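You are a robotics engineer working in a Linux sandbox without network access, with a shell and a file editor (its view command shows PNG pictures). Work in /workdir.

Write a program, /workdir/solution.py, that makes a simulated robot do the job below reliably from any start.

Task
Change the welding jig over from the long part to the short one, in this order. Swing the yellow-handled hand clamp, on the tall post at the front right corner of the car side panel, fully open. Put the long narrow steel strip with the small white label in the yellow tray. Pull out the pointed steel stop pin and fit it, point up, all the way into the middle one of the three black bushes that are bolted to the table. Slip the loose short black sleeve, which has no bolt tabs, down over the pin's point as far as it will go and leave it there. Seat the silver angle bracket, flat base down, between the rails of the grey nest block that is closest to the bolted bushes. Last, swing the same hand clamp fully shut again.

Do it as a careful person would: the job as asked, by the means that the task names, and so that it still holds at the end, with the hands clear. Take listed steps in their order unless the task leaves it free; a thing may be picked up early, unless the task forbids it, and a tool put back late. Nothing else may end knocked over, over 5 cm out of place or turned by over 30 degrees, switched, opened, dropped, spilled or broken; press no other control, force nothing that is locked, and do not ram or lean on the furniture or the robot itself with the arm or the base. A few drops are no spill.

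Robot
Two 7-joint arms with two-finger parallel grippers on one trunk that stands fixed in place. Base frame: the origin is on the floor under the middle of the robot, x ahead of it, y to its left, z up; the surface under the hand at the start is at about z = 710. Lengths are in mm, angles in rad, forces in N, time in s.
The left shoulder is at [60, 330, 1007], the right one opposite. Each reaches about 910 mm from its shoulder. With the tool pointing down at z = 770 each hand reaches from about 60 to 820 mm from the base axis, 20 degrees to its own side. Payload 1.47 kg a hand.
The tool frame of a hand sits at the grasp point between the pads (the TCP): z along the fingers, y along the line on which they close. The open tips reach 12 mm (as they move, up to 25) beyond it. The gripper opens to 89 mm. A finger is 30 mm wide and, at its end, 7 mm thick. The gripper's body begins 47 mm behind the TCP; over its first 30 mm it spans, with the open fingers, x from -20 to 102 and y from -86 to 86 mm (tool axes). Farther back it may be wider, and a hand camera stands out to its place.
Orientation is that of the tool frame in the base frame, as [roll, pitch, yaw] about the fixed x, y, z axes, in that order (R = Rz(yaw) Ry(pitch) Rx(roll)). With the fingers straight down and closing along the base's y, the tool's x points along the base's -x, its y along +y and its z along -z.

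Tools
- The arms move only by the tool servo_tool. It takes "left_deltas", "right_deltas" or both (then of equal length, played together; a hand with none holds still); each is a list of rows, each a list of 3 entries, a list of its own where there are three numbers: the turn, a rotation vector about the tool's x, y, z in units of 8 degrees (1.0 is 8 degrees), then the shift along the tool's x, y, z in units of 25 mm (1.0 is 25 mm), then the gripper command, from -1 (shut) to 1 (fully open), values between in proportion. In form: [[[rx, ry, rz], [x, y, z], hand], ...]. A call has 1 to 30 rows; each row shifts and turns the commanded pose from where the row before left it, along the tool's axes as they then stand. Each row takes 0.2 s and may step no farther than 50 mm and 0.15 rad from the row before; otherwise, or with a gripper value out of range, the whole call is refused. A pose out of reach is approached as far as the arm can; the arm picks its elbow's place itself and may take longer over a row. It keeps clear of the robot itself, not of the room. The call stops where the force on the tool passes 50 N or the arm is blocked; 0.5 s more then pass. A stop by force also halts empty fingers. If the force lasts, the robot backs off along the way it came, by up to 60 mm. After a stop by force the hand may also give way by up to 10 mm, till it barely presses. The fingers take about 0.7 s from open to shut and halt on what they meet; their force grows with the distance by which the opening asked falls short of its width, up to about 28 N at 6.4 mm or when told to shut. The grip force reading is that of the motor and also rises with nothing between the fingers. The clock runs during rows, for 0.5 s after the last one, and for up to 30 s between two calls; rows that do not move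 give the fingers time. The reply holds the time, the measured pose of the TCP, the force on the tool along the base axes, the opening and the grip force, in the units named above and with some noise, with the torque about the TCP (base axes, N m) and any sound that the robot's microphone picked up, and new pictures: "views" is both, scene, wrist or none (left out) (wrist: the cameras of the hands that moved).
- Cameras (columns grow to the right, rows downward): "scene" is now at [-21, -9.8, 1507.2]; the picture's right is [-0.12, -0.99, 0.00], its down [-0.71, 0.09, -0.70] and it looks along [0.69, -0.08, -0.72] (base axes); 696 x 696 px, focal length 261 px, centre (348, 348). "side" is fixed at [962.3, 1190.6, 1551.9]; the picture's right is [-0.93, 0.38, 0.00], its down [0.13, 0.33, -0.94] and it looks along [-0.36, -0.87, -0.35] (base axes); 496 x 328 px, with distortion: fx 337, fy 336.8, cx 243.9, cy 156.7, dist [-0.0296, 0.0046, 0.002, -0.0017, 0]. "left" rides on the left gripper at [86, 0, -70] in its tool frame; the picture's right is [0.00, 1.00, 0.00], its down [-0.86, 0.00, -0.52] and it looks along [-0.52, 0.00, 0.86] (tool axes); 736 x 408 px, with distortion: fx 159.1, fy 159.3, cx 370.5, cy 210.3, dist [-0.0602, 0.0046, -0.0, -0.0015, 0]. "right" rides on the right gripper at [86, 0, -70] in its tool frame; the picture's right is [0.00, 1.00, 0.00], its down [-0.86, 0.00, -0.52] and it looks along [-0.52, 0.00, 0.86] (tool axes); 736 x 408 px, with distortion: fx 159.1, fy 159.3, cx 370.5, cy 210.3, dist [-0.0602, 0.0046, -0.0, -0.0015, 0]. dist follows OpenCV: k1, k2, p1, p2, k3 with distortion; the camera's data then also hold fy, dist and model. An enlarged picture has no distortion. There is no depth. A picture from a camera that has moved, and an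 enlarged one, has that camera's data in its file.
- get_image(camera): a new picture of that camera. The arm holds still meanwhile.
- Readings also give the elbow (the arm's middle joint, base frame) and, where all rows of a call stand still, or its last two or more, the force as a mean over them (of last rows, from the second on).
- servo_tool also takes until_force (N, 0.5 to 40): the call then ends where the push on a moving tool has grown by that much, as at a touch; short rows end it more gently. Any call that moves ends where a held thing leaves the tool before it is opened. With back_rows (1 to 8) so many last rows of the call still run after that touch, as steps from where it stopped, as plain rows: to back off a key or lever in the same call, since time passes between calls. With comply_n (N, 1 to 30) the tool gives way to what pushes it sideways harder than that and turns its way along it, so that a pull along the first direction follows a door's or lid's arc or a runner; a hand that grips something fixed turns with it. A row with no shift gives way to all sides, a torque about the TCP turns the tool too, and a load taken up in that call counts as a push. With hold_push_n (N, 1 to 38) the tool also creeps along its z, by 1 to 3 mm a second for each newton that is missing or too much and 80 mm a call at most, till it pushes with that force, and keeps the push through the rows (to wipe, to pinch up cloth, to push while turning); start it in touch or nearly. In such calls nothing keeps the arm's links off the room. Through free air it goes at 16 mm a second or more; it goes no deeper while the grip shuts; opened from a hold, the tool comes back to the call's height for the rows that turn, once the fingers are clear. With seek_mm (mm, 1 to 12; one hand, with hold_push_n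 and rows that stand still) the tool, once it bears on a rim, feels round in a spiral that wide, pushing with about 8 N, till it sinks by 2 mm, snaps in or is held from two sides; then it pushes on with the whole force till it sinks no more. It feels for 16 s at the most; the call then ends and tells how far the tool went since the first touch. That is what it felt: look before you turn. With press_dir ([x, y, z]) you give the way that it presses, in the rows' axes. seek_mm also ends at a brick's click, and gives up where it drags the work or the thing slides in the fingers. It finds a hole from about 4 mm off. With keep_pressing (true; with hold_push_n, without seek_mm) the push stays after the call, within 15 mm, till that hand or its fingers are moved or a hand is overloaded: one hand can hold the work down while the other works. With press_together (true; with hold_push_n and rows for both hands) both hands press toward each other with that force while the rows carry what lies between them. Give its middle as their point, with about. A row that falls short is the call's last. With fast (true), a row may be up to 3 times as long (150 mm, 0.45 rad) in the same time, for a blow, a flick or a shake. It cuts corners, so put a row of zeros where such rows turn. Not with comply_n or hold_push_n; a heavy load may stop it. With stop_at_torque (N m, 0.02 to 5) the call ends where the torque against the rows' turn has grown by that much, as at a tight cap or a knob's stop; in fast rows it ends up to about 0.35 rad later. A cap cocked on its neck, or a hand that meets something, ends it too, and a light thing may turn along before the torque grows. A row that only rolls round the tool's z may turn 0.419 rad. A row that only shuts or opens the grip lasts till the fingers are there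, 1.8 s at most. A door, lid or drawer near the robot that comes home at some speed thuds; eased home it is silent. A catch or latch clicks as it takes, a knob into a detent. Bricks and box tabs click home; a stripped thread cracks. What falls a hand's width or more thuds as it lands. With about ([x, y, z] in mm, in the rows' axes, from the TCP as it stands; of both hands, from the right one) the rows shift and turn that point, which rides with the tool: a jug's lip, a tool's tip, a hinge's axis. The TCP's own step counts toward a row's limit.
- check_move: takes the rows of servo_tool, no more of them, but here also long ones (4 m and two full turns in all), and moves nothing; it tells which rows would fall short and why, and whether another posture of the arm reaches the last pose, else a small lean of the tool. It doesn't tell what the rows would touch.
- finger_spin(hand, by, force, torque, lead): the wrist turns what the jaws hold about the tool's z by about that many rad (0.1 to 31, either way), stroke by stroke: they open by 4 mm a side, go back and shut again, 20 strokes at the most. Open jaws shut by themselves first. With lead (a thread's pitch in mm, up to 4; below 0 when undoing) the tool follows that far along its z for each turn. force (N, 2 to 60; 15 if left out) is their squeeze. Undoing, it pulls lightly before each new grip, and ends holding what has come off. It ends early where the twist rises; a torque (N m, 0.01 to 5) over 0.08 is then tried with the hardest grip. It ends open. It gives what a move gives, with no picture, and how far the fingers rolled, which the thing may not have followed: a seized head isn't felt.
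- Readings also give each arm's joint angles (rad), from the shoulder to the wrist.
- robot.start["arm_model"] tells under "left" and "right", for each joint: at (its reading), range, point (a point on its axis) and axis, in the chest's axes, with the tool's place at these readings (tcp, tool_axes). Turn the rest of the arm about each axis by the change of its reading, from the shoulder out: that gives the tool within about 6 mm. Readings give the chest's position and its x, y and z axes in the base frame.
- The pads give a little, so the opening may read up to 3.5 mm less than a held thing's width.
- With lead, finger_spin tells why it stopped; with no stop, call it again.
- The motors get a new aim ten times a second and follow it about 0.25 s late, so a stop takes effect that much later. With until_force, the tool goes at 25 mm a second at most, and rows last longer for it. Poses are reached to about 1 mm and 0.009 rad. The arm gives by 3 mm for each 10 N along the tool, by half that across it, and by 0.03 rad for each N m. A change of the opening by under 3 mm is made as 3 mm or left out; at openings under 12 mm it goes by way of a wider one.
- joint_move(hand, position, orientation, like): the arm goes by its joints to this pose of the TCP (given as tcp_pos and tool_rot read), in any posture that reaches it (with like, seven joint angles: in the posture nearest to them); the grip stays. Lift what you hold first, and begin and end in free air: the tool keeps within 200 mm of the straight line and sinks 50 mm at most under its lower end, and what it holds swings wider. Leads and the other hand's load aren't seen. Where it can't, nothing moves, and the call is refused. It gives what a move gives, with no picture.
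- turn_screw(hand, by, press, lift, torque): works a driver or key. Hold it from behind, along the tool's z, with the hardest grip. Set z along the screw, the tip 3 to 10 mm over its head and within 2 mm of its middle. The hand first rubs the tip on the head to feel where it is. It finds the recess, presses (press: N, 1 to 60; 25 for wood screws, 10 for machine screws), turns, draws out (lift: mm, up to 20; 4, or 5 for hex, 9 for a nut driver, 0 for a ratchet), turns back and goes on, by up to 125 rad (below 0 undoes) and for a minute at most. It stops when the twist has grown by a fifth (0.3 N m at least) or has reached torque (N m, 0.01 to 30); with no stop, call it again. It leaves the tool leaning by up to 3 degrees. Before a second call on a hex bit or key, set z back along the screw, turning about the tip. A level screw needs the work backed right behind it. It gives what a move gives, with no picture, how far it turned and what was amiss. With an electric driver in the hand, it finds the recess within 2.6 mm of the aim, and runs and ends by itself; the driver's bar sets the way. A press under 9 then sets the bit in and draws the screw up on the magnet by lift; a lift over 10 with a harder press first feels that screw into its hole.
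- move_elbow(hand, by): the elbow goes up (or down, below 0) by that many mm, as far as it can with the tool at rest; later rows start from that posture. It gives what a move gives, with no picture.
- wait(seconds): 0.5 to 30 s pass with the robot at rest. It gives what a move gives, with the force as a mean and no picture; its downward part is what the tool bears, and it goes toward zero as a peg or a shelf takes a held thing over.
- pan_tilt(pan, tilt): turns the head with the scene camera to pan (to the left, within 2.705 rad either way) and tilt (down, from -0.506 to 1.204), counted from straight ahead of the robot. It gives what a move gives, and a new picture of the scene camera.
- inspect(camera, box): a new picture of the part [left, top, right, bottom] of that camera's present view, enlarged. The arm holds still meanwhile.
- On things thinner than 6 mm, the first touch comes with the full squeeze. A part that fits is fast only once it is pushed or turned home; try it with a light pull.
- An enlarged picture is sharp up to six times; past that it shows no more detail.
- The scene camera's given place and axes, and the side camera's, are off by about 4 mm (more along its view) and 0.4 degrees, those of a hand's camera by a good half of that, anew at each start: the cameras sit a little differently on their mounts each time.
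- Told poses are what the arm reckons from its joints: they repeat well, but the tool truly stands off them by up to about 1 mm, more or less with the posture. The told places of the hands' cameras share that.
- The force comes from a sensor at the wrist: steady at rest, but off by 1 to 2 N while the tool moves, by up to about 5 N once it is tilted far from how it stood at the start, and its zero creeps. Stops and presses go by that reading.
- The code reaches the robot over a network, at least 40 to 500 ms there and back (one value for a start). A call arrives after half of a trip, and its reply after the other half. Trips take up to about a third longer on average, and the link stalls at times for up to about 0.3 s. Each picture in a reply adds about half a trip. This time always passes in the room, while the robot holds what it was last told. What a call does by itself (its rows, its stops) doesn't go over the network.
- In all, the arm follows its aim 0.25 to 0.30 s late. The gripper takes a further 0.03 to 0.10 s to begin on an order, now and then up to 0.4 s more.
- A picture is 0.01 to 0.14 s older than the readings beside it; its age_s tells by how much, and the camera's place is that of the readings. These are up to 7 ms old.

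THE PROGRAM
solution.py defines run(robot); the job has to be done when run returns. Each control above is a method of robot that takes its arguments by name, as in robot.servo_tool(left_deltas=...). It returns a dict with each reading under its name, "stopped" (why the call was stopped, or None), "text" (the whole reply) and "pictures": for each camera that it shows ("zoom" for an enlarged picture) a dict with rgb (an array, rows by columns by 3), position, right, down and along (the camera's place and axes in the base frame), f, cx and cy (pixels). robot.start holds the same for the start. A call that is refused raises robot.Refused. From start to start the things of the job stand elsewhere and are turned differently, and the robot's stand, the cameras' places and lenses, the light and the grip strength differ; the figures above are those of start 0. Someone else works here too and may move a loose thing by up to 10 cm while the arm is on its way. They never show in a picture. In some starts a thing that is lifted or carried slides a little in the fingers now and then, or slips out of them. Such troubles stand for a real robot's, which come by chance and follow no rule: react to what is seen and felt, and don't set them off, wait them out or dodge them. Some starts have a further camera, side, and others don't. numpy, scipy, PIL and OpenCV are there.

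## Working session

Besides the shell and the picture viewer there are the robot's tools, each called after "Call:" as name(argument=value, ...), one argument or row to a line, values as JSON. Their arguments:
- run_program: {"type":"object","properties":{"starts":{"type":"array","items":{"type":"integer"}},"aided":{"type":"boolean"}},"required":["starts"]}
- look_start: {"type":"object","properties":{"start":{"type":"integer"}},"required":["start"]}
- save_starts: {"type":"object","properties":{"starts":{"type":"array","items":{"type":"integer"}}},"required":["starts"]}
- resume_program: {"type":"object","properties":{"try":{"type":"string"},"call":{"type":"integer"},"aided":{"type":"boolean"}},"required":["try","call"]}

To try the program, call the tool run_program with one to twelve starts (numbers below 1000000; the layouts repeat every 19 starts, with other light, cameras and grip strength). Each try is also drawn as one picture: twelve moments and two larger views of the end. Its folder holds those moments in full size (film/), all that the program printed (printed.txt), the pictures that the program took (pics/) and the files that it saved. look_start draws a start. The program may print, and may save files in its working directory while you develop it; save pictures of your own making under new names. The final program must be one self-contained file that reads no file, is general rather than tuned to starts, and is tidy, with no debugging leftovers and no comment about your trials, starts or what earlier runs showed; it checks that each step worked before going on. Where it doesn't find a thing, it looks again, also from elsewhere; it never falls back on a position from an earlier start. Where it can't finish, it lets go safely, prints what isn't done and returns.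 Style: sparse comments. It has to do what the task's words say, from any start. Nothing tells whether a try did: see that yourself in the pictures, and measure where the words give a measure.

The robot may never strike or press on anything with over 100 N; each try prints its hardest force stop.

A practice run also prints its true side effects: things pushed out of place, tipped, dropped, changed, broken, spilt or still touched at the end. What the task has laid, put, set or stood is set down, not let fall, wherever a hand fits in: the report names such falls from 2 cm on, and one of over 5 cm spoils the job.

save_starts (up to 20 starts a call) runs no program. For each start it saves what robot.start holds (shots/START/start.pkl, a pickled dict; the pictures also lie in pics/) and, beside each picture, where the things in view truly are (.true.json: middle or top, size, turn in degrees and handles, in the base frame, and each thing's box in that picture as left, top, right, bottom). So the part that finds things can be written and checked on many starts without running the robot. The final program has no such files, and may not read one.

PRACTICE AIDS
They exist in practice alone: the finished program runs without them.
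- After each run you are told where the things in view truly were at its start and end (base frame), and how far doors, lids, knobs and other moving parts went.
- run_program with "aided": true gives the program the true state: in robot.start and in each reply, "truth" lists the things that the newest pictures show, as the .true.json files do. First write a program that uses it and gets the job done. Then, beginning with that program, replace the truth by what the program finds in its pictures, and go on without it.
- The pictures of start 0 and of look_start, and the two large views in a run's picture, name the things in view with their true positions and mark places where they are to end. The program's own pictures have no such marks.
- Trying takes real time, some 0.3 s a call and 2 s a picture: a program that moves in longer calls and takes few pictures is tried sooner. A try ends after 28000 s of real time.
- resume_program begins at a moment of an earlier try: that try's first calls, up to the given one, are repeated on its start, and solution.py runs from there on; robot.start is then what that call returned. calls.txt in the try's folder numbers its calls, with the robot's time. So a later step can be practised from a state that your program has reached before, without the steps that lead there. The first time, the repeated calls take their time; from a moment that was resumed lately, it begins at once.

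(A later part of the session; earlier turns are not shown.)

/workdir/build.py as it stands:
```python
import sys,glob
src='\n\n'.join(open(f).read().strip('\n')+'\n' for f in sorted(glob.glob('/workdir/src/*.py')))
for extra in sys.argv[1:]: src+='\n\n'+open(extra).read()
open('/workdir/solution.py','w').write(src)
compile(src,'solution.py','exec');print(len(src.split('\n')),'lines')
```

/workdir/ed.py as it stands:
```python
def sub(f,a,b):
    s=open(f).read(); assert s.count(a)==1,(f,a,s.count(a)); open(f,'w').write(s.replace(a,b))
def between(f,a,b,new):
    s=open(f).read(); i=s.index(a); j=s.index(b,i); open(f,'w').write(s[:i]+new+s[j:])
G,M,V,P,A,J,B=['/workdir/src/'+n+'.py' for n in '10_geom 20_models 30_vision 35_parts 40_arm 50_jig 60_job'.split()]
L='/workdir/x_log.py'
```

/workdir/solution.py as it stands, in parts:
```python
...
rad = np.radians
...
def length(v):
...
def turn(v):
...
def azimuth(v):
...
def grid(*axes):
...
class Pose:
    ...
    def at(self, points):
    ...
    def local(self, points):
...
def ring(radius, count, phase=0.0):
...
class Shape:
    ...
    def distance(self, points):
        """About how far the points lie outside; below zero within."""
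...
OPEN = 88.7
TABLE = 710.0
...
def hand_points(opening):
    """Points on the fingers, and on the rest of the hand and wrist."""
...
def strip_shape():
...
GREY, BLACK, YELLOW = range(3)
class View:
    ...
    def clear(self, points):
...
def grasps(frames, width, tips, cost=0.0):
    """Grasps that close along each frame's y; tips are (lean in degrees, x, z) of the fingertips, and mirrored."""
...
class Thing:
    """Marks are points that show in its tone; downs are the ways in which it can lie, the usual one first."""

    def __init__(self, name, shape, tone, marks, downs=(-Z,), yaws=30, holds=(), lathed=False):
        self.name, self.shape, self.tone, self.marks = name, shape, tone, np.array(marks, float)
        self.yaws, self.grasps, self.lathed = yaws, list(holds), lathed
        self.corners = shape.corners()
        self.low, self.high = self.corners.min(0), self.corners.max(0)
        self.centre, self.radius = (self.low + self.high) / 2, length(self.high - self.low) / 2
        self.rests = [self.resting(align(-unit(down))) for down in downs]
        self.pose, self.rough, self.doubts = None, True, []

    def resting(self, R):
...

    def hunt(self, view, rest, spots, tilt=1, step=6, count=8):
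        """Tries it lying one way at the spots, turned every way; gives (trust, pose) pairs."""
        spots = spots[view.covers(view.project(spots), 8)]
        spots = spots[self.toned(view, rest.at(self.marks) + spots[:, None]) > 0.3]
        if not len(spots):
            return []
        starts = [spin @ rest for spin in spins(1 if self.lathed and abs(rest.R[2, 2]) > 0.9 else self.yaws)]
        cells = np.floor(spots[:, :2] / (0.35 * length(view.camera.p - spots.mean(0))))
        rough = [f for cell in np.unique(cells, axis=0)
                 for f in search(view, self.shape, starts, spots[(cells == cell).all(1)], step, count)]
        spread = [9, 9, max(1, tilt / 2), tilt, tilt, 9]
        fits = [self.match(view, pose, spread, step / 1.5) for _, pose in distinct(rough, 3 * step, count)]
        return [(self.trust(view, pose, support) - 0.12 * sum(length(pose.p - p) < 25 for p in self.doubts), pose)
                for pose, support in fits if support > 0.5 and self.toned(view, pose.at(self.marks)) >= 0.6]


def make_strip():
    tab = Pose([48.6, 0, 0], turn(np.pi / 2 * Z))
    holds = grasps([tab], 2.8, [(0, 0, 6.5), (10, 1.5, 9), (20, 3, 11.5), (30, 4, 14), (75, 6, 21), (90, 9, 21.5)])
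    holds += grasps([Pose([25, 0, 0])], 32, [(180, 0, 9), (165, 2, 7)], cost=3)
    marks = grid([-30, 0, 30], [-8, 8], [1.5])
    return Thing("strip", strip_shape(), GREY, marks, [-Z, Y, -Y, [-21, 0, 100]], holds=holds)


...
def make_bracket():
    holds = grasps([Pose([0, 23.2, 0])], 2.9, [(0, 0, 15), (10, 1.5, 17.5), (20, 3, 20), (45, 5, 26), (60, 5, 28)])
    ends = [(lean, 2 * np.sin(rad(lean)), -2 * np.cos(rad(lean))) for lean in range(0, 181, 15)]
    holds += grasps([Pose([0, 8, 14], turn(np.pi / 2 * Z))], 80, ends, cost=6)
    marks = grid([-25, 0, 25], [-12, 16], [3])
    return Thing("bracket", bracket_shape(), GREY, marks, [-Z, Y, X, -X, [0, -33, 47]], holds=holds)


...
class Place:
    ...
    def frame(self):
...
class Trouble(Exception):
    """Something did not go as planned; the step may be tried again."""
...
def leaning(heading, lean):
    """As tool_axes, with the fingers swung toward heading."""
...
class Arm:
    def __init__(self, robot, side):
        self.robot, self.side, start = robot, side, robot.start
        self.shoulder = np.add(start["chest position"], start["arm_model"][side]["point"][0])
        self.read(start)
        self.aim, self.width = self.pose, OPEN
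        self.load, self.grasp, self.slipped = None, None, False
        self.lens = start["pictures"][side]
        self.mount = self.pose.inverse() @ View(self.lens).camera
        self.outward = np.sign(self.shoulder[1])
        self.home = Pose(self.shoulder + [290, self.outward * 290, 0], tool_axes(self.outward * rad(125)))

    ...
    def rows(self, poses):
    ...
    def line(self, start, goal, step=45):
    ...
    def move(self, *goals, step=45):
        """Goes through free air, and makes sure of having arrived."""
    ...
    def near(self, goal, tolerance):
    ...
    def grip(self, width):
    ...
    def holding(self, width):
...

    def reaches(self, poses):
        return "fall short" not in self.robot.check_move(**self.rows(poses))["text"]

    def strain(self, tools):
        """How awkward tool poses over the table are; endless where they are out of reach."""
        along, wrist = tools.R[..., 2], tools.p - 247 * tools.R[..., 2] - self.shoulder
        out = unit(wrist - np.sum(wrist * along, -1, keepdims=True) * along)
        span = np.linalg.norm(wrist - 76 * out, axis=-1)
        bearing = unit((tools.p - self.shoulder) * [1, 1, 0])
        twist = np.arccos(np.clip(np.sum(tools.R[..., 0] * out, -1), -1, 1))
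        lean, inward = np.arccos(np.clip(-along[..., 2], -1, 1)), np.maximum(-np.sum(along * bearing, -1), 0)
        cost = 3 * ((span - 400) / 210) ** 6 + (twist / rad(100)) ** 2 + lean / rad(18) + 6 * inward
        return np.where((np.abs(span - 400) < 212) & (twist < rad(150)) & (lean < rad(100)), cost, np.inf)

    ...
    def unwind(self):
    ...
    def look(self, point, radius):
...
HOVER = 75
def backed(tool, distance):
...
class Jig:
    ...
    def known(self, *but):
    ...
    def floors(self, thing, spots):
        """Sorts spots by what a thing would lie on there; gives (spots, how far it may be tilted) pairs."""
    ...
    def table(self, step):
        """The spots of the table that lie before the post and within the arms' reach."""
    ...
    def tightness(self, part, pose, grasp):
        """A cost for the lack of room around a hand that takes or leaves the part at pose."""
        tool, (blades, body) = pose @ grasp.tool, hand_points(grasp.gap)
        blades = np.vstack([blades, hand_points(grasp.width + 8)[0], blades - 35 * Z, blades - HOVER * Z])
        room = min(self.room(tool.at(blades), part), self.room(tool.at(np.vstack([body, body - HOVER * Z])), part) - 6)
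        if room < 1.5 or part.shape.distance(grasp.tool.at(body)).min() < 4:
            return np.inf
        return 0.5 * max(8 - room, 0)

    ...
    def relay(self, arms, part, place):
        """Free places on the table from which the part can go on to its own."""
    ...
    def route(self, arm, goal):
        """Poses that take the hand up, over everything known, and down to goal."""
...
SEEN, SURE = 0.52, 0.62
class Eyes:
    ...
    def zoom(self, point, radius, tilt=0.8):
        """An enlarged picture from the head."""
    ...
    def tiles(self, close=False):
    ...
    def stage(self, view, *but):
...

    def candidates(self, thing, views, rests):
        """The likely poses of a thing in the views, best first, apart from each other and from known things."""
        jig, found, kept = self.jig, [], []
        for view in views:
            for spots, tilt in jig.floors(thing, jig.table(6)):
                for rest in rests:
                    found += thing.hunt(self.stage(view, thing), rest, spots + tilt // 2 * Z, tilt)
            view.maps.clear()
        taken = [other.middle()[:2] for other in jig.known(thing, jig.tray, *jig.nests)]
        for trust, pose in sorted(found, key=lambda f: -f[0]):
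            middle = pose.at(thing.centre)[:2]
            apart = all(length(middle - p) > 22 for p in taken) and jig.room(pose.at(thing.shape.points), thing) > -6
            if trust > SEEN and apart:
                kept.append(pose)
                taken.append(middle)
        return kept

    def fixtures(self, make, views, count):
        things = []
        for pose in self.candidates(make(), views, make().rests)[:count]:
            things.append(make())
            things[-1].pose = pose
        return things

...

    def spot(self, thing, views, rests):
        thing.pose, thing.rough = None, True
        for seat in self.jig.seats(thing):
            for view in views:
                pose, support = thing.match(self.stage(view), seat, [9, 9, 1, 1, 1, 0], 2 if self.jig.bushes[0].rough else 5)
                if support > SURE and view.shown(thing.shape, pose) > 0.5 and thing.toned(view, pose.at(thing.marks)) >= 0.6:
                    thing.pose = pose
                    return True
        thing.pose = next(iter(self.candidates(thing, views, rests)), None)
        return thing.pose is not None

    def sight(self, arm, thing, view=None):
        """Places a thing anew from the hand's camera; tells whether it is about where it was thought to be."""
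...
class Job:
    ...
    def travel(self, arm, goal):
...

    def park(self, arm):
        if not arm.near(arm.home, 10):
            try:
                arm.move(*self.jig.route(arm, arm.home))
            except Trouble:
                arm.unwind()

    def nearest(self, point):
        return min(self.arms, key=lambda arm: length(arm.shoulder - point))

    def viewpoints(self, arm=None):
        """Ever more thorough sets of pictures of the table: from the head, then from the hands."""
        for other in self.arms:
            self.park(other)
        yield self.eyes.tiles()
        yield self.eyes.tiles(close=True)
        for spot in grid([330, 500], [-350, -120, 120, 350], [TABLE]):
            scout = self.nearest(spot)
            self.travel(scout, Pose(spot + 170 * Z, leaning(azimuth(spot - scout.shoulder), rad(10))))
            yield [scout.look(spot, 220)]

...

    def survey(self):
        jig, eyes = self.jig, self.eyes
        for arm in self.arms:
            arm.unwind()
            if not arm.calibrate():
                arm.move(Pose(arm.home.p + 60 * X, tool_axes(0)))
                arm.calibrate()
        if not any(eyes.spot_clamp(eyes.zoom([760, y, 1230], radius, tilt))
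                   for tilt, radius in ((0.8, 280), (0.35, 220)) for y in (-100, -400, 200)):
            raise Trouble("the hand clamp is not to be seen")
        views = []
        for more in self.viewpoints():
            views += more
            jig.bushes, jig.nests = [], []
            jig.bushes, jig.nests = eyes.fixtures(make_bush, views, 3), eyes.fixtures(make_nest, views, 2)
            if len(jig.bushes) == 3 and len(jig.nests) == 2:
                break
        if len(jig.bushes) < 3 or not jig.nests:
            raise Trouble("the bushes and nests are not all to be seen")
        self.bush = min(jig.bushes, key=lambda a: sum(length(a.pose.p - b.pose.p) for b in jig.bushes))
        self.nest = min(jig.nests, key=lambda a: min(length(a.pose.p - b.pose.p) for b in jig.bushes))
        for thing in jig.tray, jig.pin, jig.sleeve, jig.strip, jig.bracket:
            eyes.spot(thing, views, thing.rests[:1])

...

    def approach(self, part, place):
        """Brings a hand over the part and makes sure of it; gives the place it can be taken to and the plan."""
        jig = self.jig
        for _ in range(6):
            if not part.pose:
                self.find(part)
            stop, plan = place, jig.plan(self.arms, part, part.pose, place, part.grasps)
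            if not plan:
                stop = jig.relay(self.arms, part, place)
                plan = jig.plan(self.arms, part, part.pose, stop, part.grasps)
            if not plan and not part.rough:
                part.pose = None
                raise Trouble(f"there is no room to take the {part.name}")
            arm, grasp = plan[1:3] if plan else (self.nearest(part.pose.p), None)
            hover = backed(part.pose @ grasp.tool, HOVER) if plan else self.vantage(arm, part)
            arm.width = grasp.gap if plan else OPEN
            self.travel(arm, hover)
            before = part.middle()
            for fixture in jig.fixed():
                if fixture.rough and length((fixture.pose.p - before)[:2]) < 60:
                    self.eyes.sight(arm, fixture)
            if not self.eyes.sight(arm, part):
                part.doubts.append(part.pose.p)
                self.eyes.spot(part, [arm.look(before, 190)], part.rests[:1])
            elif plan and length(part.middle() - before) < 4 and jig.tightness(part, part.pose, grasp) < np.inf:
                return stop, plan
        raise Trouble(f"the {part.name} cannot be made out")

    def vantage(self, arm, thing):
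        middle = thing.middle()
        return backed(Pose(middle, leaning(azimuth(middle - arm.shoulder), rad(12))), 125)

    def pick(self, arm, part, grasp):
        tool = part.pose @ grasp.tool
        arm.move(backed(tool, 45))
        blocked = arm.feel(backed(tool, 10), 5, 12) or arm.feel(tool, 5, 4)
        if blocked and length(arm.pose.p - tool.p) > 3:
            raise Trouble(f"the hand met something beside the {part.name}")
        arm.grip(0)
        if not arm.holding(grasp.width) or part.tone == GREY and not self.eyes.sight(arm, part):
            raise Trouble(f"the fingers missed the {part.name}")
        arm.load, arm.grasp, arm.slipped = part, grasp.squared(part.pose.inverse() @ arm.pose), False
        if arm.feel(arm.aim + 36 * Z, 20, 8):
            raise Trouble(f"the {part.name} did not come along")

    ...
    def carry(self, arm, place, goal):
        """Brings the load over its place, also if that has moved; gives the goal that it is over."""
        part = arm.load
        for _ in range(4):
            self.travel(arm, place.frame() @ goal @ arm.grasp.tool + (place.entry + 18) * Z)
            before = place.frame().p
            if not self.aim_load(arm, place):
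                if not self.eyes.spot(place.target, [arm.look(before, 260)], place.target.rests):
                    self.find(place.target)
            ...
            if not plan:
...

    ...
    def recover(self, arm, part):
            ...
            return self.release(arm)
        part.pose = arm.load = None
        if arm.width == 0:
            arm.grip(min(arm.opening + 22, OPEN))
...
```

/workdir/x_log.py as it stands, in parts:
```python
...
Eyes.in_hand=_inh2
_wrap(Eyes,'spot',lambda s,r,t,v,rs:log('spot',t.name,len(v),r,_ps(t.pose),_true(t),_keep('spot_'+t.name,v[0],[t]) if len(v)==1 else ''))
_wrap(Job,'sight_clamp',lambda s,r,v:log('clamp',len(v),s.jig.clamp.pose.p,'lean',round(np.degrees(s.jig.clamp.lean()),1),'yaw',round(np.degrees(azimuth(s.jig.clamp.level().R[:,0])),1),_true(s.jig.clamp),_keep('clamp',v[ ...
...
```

View /workdir/v/a.png

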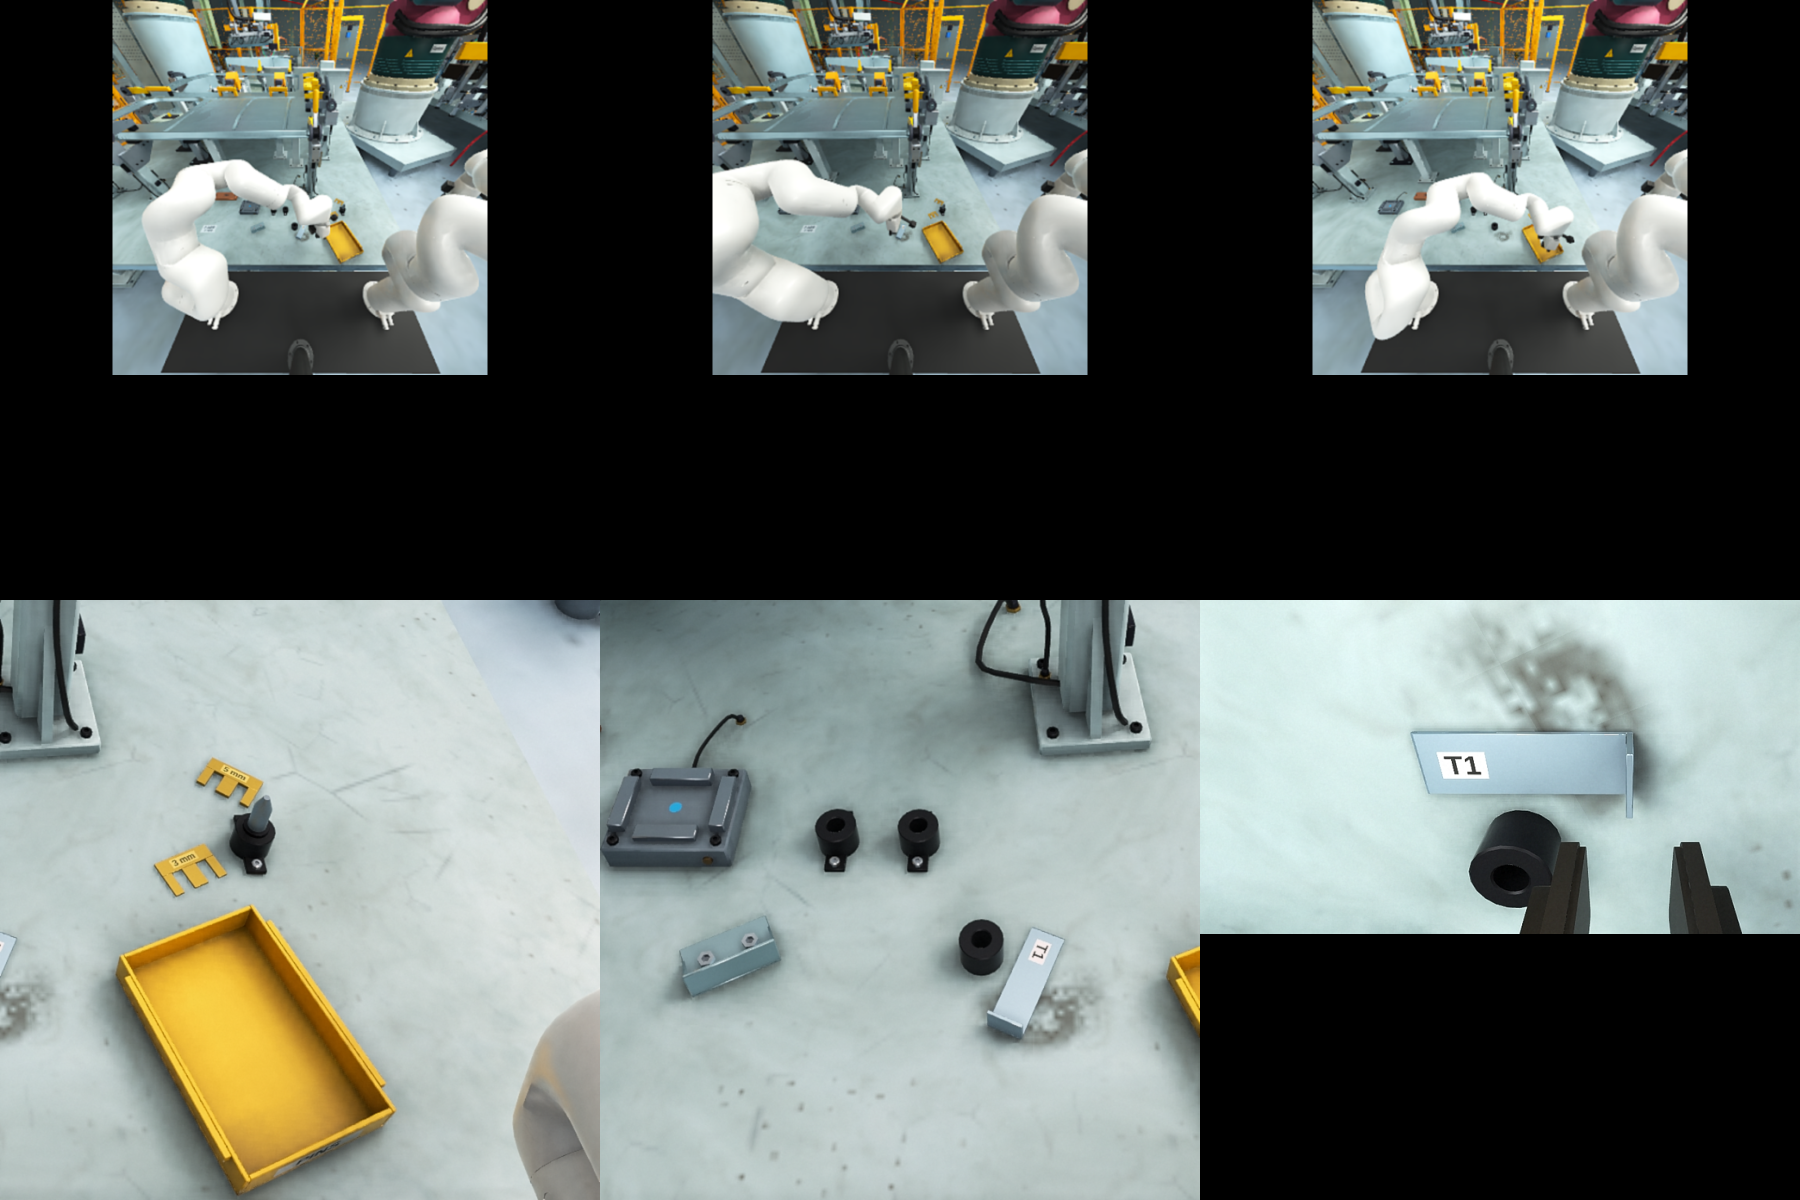

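```bash
cd /workdir && python3 - <<'E'
from ed import *
# parts
sub(P,'''    """Marks are points that show in its tone; downs are the ways in which it can lie, the usual one first."""

    def __init__(self, name, shape, tone, marks, downs=(-Z,), yaws=30, holds=(), lathed=False):''','''    """Marks are points that show in its tone. Downs are the ways it can lie, the usual one first; leans need a prop."""

    def __init__(self, name, shape, tone, marks, downs=(-Z,), leans=(), yaws=30, holds=(), lathed=False):''')
sub(P,'''        self.pose, self.rough, self.doubts = None, True, []
''','''        self.ways = [(rest, 1) for rest in self.rests] + [(self.resting(turn(rad(lean))), 8) for lean in leans]
        self.pose, self.rough, self.lost, self.doubts = None, True, None, []
''')
sub(P,'''    holds += grasps([Pose([25, 0, 0])], 32, [(180, 0, 9), (165, 2, 7)], cost=3)
    marks = grid([-30, 0, 30], [-8, 8], [1.5])
    return Thing("strip", strip_shape(), GREY, marks, [-Z, Y, -Y, [-21, 0, 100]], holds=holds)''','''    holds += grasps([Pose([25, 0, 0])], 32, [(180, 0, 9), (165, 2, 7)], cost=3)
    holds += grasps([Pose()], 32, [(0, 0, 0.2), (0, 22, 0.2)], cost=4)
    marks, leans = grid([-30, 0, 30], [-8, 8], [1.5]), grid([0], [-28, -14, 14, 28], [0])
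    return Thing("strip", strip_shape(), GREY, marks, [-Z, Y, -Y, [-21, 0, 100]], leans, holds=holds)''')
sub(P,'[-Z, Y, X, -X, [0, -33, 47]], holds=holds)','[-Z, Y, X, -X, [0, -33, 47]], ring(24, 4), holds=holds)')
sub(P,'def hunt(self, view, rest, spots, tilt=1, step=6, count=8):','def hunt(self, view, rest, spots, tilt, step=6, count=8):')
# arm
sub(A,'''        self.load, self.grasp, self.slipped = None, None, False
''','''        self.load, self.grasp, self.slipped, self.misses = None, None, False, []
''')
sub(A,'''    def reaches(self, poses):
        return "fall short" not in self.robot.check_move(**self.rows(poses))["text"]
''','''    def reaches(self, goals):
        legs = [self.line(a, b) for a, b in zip([self.aim, *goals], goals)]
        poses = [leg[i * (len(leg) - 1) // 3] for leg in legs for i in (1, 2, 3)]
        return "fall short" not in self.robot.check_move(**self.rows(poses))["text"]
''')
sub(A,'''        return np.where((np.abs(span - 400) < 212)''','''        for miss in self.misses:
            cost += 8 * ((np.linalg.norm(tools.p - miss.p, axis=-1) < 12) & (np.sum(tools.R * miss.R, (-2, -1)) > 2.9))
        return np.where((np.abs(span - 400) < 212)''')
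# jig
sub(J,'''        blades = np.vstack([blades, hand_points(grasp.width + 8)[0], blades - 35 * Z, blades - HOVER * Z])
        room = min(self.room(tool.at(blades), part), self.room(tool.at(np.vstack([body, body - HOVER * Z])), part) - 6)
''','''        blades = tool.at(np.vstack([blades, hand_points(grasp.width + 8)[0], blades - 35 * Z, blades - HOVER * Z]))
        bottom = pose.at(part.corners)[:, 2].min()
        # The fingertips may graze what the part lies on.
        blades[np.abs(blades[:, 2] - bottom) < 2.5, 2] = bottom + 2.5
        room = min(self.room(blades, part), self.room(tool.at(np.vstack([body, body - HOVER * Z])), part) - 6)
''')
# job
between(B,'    def candidates(','        taken = [other','''    def candidates(self, thing, views, ways, least=SEEN):
        """The likely poses of a thing in the views, best first, apart from each other and from known things."""
        jig, found, kept = self.jig, [], []
        for view in views:
            for spots, uneven in jig.floors(thing, jig.table(6)):
                for rest, tilt in ways:
                    found += thing.hunt(self.stage(view, thing), rest, spots + uneven // 2 * Z, max(tilt, uneven))
            view.maps.clear()
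''')
sub(B,'if trust > SEEN and apart:','if trust > least and apart:')
sub(B,'self.candidates(make(), views, make().rests)','self.candidates(make(), views, make().ways)')
sub(B,'def spot(self, thing, views, rests):','def spot(self, thing, views, ways, least=SEEN):')
sub(B,'''        thing.pose = next(iter(self.candidates(thing, views, rests)), None)
        return thing.pose is not None
''','''        thing.pose = next(iter(self.candidates(thing, views, ways, least)), None)
        return thing.pose is not None

    def notice_moves(self, thing, views):
        for pose in self.candidates(thing, views, thing.ways, SURE)[:1]:
            if not thing.pose or length(pose.p - thing.pose.p) > 15:
                thing.pose, thing.rough = pose, True
''')
between(B,'    def park(self, arm):','    def nearest(','''    def park(self, arm):
        if not arm.near(arm.home, 10):
            with suppress(Trouble):
                arm.move(*self.jig.route(arm, arm.home))
            arm.unwind()

''')
between(B,'    def viewpoints(','    def survey(','''    def scout(self, spot):
        arm = self.nearest(spot)
        self.travel(arm, Pose(spot + 170 * Z, leaning(azimuth(spot - arm.shoulder), rad(10))))
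        return [arm.look(spot, 220)]

    def viewpoints(self):
        """Ever more thorough sets of pictures of the table: from the head, then from the hands."""
        for arm in self.arms:
            self.park(arm)
        yield self.eyes.tiles()
        yield self.eyes.tiles(close=True)
        for spot in grid([330, 500], [-350, -120, 120, 350], [TABLE]):
            yield self.scout(spot)

    def find(self, thing):
        """Looks first around where it was lost, then everywhere."""
        eyes, spot = self.eyes, thing.lost
        if spot is not None:
            thing.lost, spot = None, spot * [1, 1, 0] + TABLE * Z
            eyes.notice_moves(self.jig.tray, next(self.viewpoints()))
            if eyes.spot(thing, [eyes.zoom(spot, 190)], thing.ways, SURE):
                return
            if eyes.spot(thing, self.scout(np.minimum(spot, [520, 500, TABLE])), thing.ways, SURE):
                return
        for views in self.viewpoints():
            if eyes.spot(thing, views, thing.ways[:len(thing.rests)]):
                return
        thing.doubts.clear()
        raise Trouble(f"the {thing.name} is not to be seen")

''')
sub(B,'eyes.spot(thing, views, thing.rests[:1])','eyes.spot(thing, views, thing.ways[:1])')
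between(B,'    def approach(','    def vantage(','''    def approach(self, part, place):
        """Brings a hand over the part and makes sure of it; gives the place it can be taken to and the plan."""
        jig, eyes = self.jig, self.eyes
        for _ in range(8):
            if not part.pose:
                self.find(part)
            stop, plan = place, jig.plan(self.arms, part, part.pose, place, part.grasps)
            if not plan:
                stop = jig.relay(self.arms, part, place)
                plan = jig.plan(self.arms, part, part.pose, stop, part.grasps)
            middle = part.middle()
            if plan:
                cost, arm, grasp, goal = plan
                tool, end = part.pose @ grasp.tool, stop.frame() @ goal @ grasp.tool
                arm.width, hover = grasp.gap, backed(tool, HOVER)
                if cost > 6 and not arm.reaches([hover + 60 * Z, hover, tool, tool + 60 * Z, end, backed(end, HOVER)]):
                    arm.misses.append(tool)
                    continue
            elif part.rough:
                arm = self.nearest(middle)
                arm.width, hover = OPEN, backed(Pose(middle, leaning(azimuth(middle - arm.shoulder), rad(12))), 125)
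            else:
                part.pose, part.lost = None, middle
                raise Trouble(f"there is no room to take the {part.name}")
            try:
                self.travel(arm, hover)
            except Trouble:
                arm.misses.append(backed(hover, -HOVER))
                part.pose, part.lost = None, middle
                raise
            for other in jig.known(part):
                if other.rough and other.shape.distance(other.pose.local(middle)) < 65:
                    eyes.sight(arm, other)
            if not eyes.sight(arm, part):
                part.doubts.append(part.pose.p)
                eyes.spot(part, [arm.look(middle, 190)], part.ways, SURE)
            elif plan and length(part.middle() - middle) < 4 and jig.tightness(part, part.pose, grasp) < np.inf:
                return stop, plan
        raise Trouble(f"the {part.name} cannot be made out")

''')
between(B,'    def vantage(','    def pick(','')
sub(B,'''        if blocked and length(arm.pose.p - tool.p) > 3:
            raise Trouble(f"the hand met something beside the {part.name}")
        arm.grip(0)
        if not arm.holding(grasp.width) or part.tone == GREY and not self.eyes.sight(arm, part):
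            raise Trouble(f"the fingers missed the {part.name}")
''','''        if not blocked or length(arm.pose.p - tool.p) < 3:
            arm.grip(0)
        if arm.width or not arm.holding(grasp.width) or (part.tone == GREY and not self.eyes.sight(arm, part)):
            arm.misses.append(tool)
            raise Trouble(f"the fingers missed the {part.name}")
''')
sub(B,'[arm.look(before, 260)], place.target.rests):','[arm.look(before, 260)], place.target.ways):')
sub(B,'''        if not self.eyes.sight(arm, part):
            part.pose = None

''','''        if not self.eyes.sight(arm, part):
            part.pose, part.lost = None, part.middle()

''')
sub(B,'''        part.pose = arm.load = None
''','''        part.pose, part.lost, arm.load = None, arm.pose.p, None
''')
E
python3 build.py x_log.py x_drop.py; sed -n '/^def _pl/,/^_wrap(Jig/p' x_log.py >/dev/null; sed -i 's/lambda s,r,t,v,rs:log/lambda s,r,t,v,rs,*a:log/' x_log.py; echo "_wrap(Arm,'reaches',lambda s,r,g:log('reaches',r))" > /tmp/add.txt; sed -i "/^_wrap(Jig,'plan',_pl)/r /tmp/add.txt" x_log.py; python3 build.py x_log.py x_drop.py; python3 -m pyflakes solution.py 2>/dev/null | head
```

```text
1531 lines
1532 lines
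```

Call:
run_program(
  starts=[5,9,12,4,10,14],
  aided=true,
)

```text
start 5: the program ran to its end; ended at 392 s after 184 calls; force stops 0; side effects: none; picture: runs/024_start5/film.png
truly, at the start (base frame, mm): front right hand clamp middle [773.0, -68.0, 1195.0], turned to -0.0 degrees (shut 0.0, open 75.0); test coupon middle [555.0, 323.0, 760.0], turned -90.0 degrees; pin tray middle [312.0, -152.0, 727.0], turned 27.0 degrees; locating pin middle [530.0, -280.0, 750.0], turned -90.0 degrees; middle pin bush top [530.0, 100.0, 710.0], turned -90.0 degrees; spare bush middle [351.0, 33.0, 725.0], turned 29.0 degrees; gusset bracket middle [342.0, 223.0, 728.0], turned -72.0 degrees; right bracket nest top [550.0, 340.0, 740.0], turned -90.0 degrees
truly, at the end (base frame, mm): front right hand clamp middle [773.0, -68.0, 1195.0], turned to -0.0 degrees (shut 0.0, open 75.0); test coupon middle [311.0, -153.0, 726.0], turned 147.0 degrees; pin tray middle [312.0, -152.0, 727.0], turned 27.0 degrees; locating pin middle [530.0, 99.0, 750.0], turned -41.0 degrees; middle pin bush top [530.0, 100.0, 710.0], turned -90.0 degrees; spare bush middle [531.0, 99.0, 789.0], turned 67.0 degrees; gusset bracket middle [551.0, 339.0, 758.0], turned 90.0 degrees; right bracket nest top [550.0, 340.0, 740.0], turned -90.0 degrees
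truly, parts that move: front right hand clamp turns from 0 (shut) to 75 (open) degrees: -0 at the start, -0 to -0 on the way, -0 at the end
71 Trouble: induced drop strip
171 Trouble: induced drop pin
242 Trouble: induced drop sleeve
302 Trouble: induced drop bracket
t 392 calls 184 cpu 131 MB 201

start 9: the program ran to its end; ended at 1171 s after 461 calls; force stops 0; side effects: none; picture: runs/024_start9/film.png
truly, at the start (base frame, mm): front right hand clamp middle [773.0, -68.0, 1195.0], turned to -0.0 degrees (shut 0.0, open 75.0); test coupon middle [555.0, 323.0, 760.0], turned -90.0 degrees; pin tray middle [379.0, -89.0, 727.0], turned -3.0 degrees; locating pin middle [530.0, -280.0, 750.0], turned -90.0 degrees; middle pin bush top [530.0, 100.0, 710.0], turned -90.0 degrees; spare bush middle [368.0, 83.0, 725.0], turned -89.0 degrees; gusset bracket middle [351.0, 327.0, 728.0], turned -180.0 degrees; right bracket nest top [550.0, 340.0, 740.0], turned -90.0 degrees
truly, at the end (base frame, mm): front right hand clamp middle [773.0, -68.0, 1195.0], turned to -0.0 degrees (shut 0.0, open 75.0); test coupon middle [396.0, -49.0, 726.0], turned -120.0 degrees; pin tray middle [379.0, -89.0, 727.0], turned -3.0 degrees; locating pin middle [486.0, 35.0, 722.0], turned -61.0 degrees; middle pin bush top [530.0, 100.0, 710.0], turned -90.0 degrees; spare bush middle [530.0, 100.0, 755.0], turned -75.0 degrees; gusset bracket middle [551.0, 340.0, 758.0], turned 90.0 degrees; right bracket nest top [550.0, 340.0, 740.0], turned -90.0 degrees
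truly, parts that move: front right hand clamp turns from 0 (shut) to 75 (open) degrees: -0 at the start, -0 to -0 on the way, -0 at the end
65 Trouble: the strip did not come along
122 Trouble: induced drop strip
193 Trouble: induced drop pin
353 Trouble: the pin is not to be seen
483 Trouble: the pin is not to be seen
616 Trouble: the pin is not to be seen
754 Trouble: the pin is not to be seen
893 Trouble: the pin is not to be seen
893 FAILED fit the pin into the middle bush
917 Trouble: induced drop sleeve
1065 FAILED slip the sleeve over the pin
1085 Trouble: induced drop bracket
t 1171 calls 461 cpu 501 MB 416

start 12: the program ran to its end; ended at 523 s after 227 calls; force stops 0; side effects: spare bush tipped; picture: runs/024_start12/film.png
truly, at the start (base frame, mm): front right hand clamp middle [873.0, -68.0, 1195.0], turned to -0.0 degrees (shut 0.0, open 75.0); test coupon middle [655.0, 323.0, 760.0], turned -90.0 degrees; pin tray middle [428.0, -231.0, 727.0], turned 62.0 degrees; locating pin middle [630.0, -280.0, 750.0], turned -90.0 degrees; middle pin bush top [630.0, 100.0, 710.0], turned -90.0 degrees; spare bush middle [485.0, 66.0, 725.0], turned 105.0 degrees; gusset bracket middle [499.0, 222.0, 728.0], turned -76.0 degrees; right bracket nest top [650.0, 340.0, 740.0], turned -90.0 degrees
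truly, at the end (base frame, mm): front right hand clamp middle [873.0, -68.0, 1195.0], turned to -0.0 degrees (shut 0.0, open 75.0); test coupon middle [428.0, -233.0, 726.0], turned 152.0 degrees; pin tray middle [428.0, -231.0, 727.0], turned 62.0 degrees; locating pin middle [631.0, 100.0, 750.0], turned 126.0 degrees; middle pin bush top [630.0, 100.0, 710.0], turned -90.0 degrees; spare bush middle [631.0, 100.0, 789.0], turned 121.0 degrees; gusset bracket middle [651.0, 340.0, 758.0], turned 90.0 degrees; right bracket nest top [650.0, 340.0, 740.0], turned -90.0 degrees
truly, parts that move: front right hand clamp turns from 0 (shut) to 75 (open) degrees: -0 at the start, -0 to -0 on the way, -0 at the end
69 Trouble: induced drop strip
174 Trouble: induced drop pin
377 Trouble: induced drop sleeve
446 Trouble: induced drop bracket
t 523 calls 227 cpu 191 MB 414

start 4: the program ran to its end; ended at 1747 s after 696 calls; force stops 0; side effects: none; picture: runs/024_start4/film.png
truly, at the start (base frame, mm): front right hand clamp middle [823.0, -118.0, 1195.0], turned to -0.0 degrees (shut 0.0, open 75.0); test coupon middle [605.0, 273.0, 760.0], turned -90.0 degrees; pin tray middle [350.0, -125.0, 727.0], turned -158.0 degrees; locating pin middle [580.0, -330.0, 750.0], turned -90.0 degrees; middle pin bush top [580.0, 50.0, 710.0], turned -90.0 degrees; spare bush middle [450.0, 46.0, 725.0], turned 37.0 degrees; gusset bracket middle [422.0, 133.0, 728.0], turned -150.0 degrees; right bracket nest top [600.0, 290.0, 740.0], turned -90.0 degrees
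truly, at the end (base frame, mm): front right hand clamp middle [823.0, -118.0, 1195.0], turned to -0.0 degrees (shut 0.0, open 75.0); test coupon middle [535.0, 113.0, 725.0], turned -79.0 degrees; pin tray middle [350.0, -125.0, 727.0], turned -158.0 degrees; locating pin middle [543.0, -1.0, 722.0], turned 9.0 degrees; middle pin bush top [580.0, 50.0, 710.0], turned -90.0 degrees; spare bush middle [579.0, 50.0, 755.0], turned 38.0 degrees; gusset bracket middle [600.0, 291.0, 758.0], turned 90.0 degrees; right bracket nest top [600.0, 290.0, 740.0], turned -90.0 degrees
truly, parts that move: front right hand clamp turns from 0 (shut) to 75 (open) degrees: -0 at the start, -0 to -0 on the way, -0 at the end
72 Trouble: induced drop strip
111 Trouble: there is no room to take the strip
162 Trouble: there is no room to take the strip
210 Trouble: there is no room to take the strip
260 Trouble: there is no room to take the strip
307 Trouble: there is no room to take the strip
307 FAILED put the strip in the tray
329 Trouble: induced drop pin
518 Trouble: the left hand did not get there (out of reach)
793 Trouble: the pin cannot be made out
1182 Trouble: the right hand did not get there (out of reach)
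1258 Trouble: the right hand did not get there (out of reach)
1400 Trouble: there is no room to take the pin
1400 FAILED fit the pin into the middle bush
1421 Trouble: induced drop sleeve
1554 FAILED slip the sleeve over the pin
1576 Trouble: induced drop bracket
1662 Trouble: the left hand did not get there (out of reach)
1708 Trouble: the bracket cannot be made out
1708 Trouble: the bracket cannot be made out
1708 Trouble: the bracket cannot be made out
1708 Trouble: the bracket cannot be made out
1708 FAILED seat the bracket in the nest
t 1747 calls 696 cpu 899 MB 462

start 10: the program ran to its end; ended at 1031 s after 427 calls; force stops 0; side effects: none; picture: runs/024_start10/film.png
truly, at the start (base frame, mm): front right hand clamp middle [773.0, -68.0, 1195.0], turned to -0.0 degrees (shut 0.0, open 75.0); test coupon middle [555.0, 323.0, 760.0], turned -90.0 degrees; pin tray middle [342.0, -248.0, 727.0], turned -92.0 degrees; locating pin middle [530.0, -280.0, 750.0], turned -90.0 degrees; middle pin bush top [530.0, 100.0, 710.0], turned -90.0 degrees; spare bush middle [373.0, 50.0, 725.0], turned -74.0 degrees; gusset bracket middle [386.0, 235.0, 728.0], turned 61.0 degrees; right bracket nest top [550.0, 340.0, 740.0], turned -90.0 degrees
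truly, at the end (base frame, mm): front right hand clamp middle [773.0, -68.0, 1195.0], turned to -0.0 degrees (shut 0.0, open 75.0); test coupon middle [342.0, -248.0, 726.0], turned -31.0 degrees; pin tray middle [342.0, -248.0, 727.0], turned -92.0 degrees; locating pin middle [553.0, -16.0, 722.0], turned 135.0 degrees; middle pin bush top [530.0, 100.0, 710.0], turned -90.0 degrees; spare bush middle [530.0, 100.0, 755.0], turned -75.0 degrees; gusset bracket middle [551.0, 340.0, 758.0], turned 90.0 degrees; right bracket nest top [550.0, 340.0, 740.0], turned -90.0 degrees
truly, parts that move: front right hand clamp turns from 0 (shut) to 75 (open) degrees: -0 at the start, -0 to -0 on the way, -0 at the end
70 Trouble: induced drop strip
121 Trouble: the fingers missed the strip
203 Trouble: induced drop pin
298 Trouble: the right hand did not get there (out of reach)
452 Trouble: the pin is not to be seen
684 Trouble: the pin cannot be made out
684 Trouble: the pin cannot be made out
684 Trouble: the pin cannot be made out
684 FAILED fit the pin into the middle bush
780 Trouble: induced drop sleeve
925 FAILED slip the sleeve over the pin
948 Trouble: induced drop bracket
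t 1030 calls 427 cpu 492 MB 478

start 14: the program ran to its end; ended at 683 s after 242 calls; force stops 0; side effects: none; picture: runs/024_start14/film.png
truly, at the start (base frame, mm): front right hand clamp middle [773.0, -68.0, 1195.0], turned to -0.0 degrees (shut 0.0, open 75.0); test coupon middle [555.0, 323.0, 760.0], turned -90.0 degrees; pin tray middle [277.0, -233.0, 727.0], turned 5.0 degrees; locating pin middle [530.0, -280.0, 750.0], turned -90.0 degrees; middle pin bush top [530.0, 100.0, 710.0], turned -90.0 degrees; spare bush middle [391.0, 40.0, 725.0], turned 47.0 degrees; gusset bracket middle [380.0, 215.0, 728.0], turned -102.0 degrees; right bracket nest top [550.0, 340.0, 740.0], turned -90.0 degrees
truly, at the end (base frame, mm): front right hand clamp middle [773.0, -68.0, 1195.0], turned to -0.0 degrees (shut 0.0, open 75.0); test coupon middle [295.0, -202.0, 726.0], turned 97.0 degrees; pin tray middle [277.0, -233.0, 727.0], turned 5.0 degrees; locating pin middle [530.0, 100.0, 750.0], turned -41.0 degrees; middle pin bush top [530.0, 100.0, 710.0], turned -90.0 degrees; spare bush middle [530.0, 100.0, 790.0], turned 60.0 degrees; gusset bracket middle [447.0, 322.0, 735.0], turned 87.0 degrees; right bracket nest top [550.0, 340.0, 740.0], turned -90.0 degrees
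truly, parts that move: front right hand clamp turns from 0 (shut) to 75 (open) degrees: -0 at the start, -0 to -0 on the way, -0 at the end
75 Trouble: induced drop strip
152 Trouble: induced drop pin
186 Trouble: the right hand did not get there (stopped in row 3 (right hand): the held thing left the tool; the commanded pose is now the measured one)
255 Trouble: the fingers missed the sleeve
296 Trouble: induced drop sleeve
334 Trouble: the left hand did not get there (stopped in row 7 (left hand): the held thing left the tool; the commanded pose is now the measured one)
369 Trouble: the left hand did not get there (stopped in row 7 (left hand): the held thing left the tool; the commanded pose is now the measured one)
438 Trouble: induced drop bracket
480 Trouble: there is no room to take the bracket
527 Trouble: there is no room to take the bracket
577 Trouble: there is no room to take the bracket
625 Trouble: there is no room to take the bracket
675 Trouble: there is no room to take the bracket
675 FAILED seat the bracket in the nest
t 682 calls 242 cpu 275 MB 197
```

```bash
cd /workdir; python3 st.py '023*' '024*'
```

```text
023_start0 strip[-1] pin[-2] sleeve[-2] bracket[-1, -1] pulls 0 slips 0
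023_start3 bracket[-1] pulls 0 slips 0
023_start5 pin[-1] sleeve[-2] bracket[-2] pulls 0 slips 0
023_start8 strip[0] sleeve[-1] bracket[11, -2] pulls 0 slips 0
023_start9 pin[-1] sleeve[-1] bracket[-2] pulls 0 slips 1
023_start12 pin[-2] sleeve[-2] pulls 0 slips 0
024_start4  pulls 0 slips 0
024_start5 strip[-1] pin[0] sleeve[-1] bracket[12, -1] pulls 0 slips 0
024_start9 bracket[-1] pulls 0 slips 1
024_start10 strip[-1] bracket[0] pulls 0 slips 0
024_start12 strip[0] pin[0] sleeve[-1] bracket[-1] pulls 0 slips 0
024_start14 pin[-2] sleeve[-2] pulls 0 slips 3
```

```bash
cd /workdir && ls && wc -l src/*.py && cat build.py && cat ed.py && df -h . && free -m
```

```text
__pycache__
build.py
dev.py
devv.py
ed.py
m1.json
m1.py
m1b.json
m1b.py
m1c.json
m1c.py
m2.json
m2.py
m3.json
m3.py
m4.json
m4.py
m5.json
m5.py
m6.py
m7.py
m8.py
m9.json
m9.py
mont.py
p.out
p1.py
pics
runs
shots
solution.py
src
st.py
start0
t1.py
t10.py
t11.py
t12.py
t13.py
t14.py
t2.py
t3.py
t4.py
t5.py
t6.py
t7.py
t8.out
t8.pkl
t8.py
t8b.py
t9.py
v
x_drop.py
x_e1.py
x_e2.py
x_exp.py
x_log.py
x_survey.py
  169 src/10_geom.py
  109 src/20_models.py
  202 src/30_vision.py
  202 src/35_parts.py
  151 src/40_arm.py
  135 src/50_jig.py
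  445 src/60_job.py
 1413 total
import sys,glob
src='\n\n'.join(open(f).read().strip('\n')+'\n' for f in sorted(glob.glob('/workdir/src/*.py')))
for extra in sys.argv[1:]: src+='\n\n'+open(extra).read()
open('/workdir/solution.py','w').write(src)
compile(src,'solution.py','exec');print(len(src.split('\n')),'lines')
def sub(f,a,b):
    s=open(f).read(); assert s.count(a)==1,(f,a,s.count(a)); open(f,'w').write(s.replace(a,b))
def between(f,a,b,new):
    s=open(f).read(); i=s.index(a); j=s.index(b,i); open(f,'w').write(s[:i]+new+s[j:])
G,M,V,P,A,J,B=['/workdir/src/'+n+'.py' for n in '10_geom 20_models 30_vision 35_parts 40_arm 50_jig 60_job'.split()]
L='/workdir/x_log.py'
Filesystem      Size  Used Avail Use% Mounted on
/dev/vda        252G  4.3G   77G   6% /
               total        used        free      shared  buff/cache   available
Mem:            3984         308        3559          13         349        3676
Swap:              0           0           0
```

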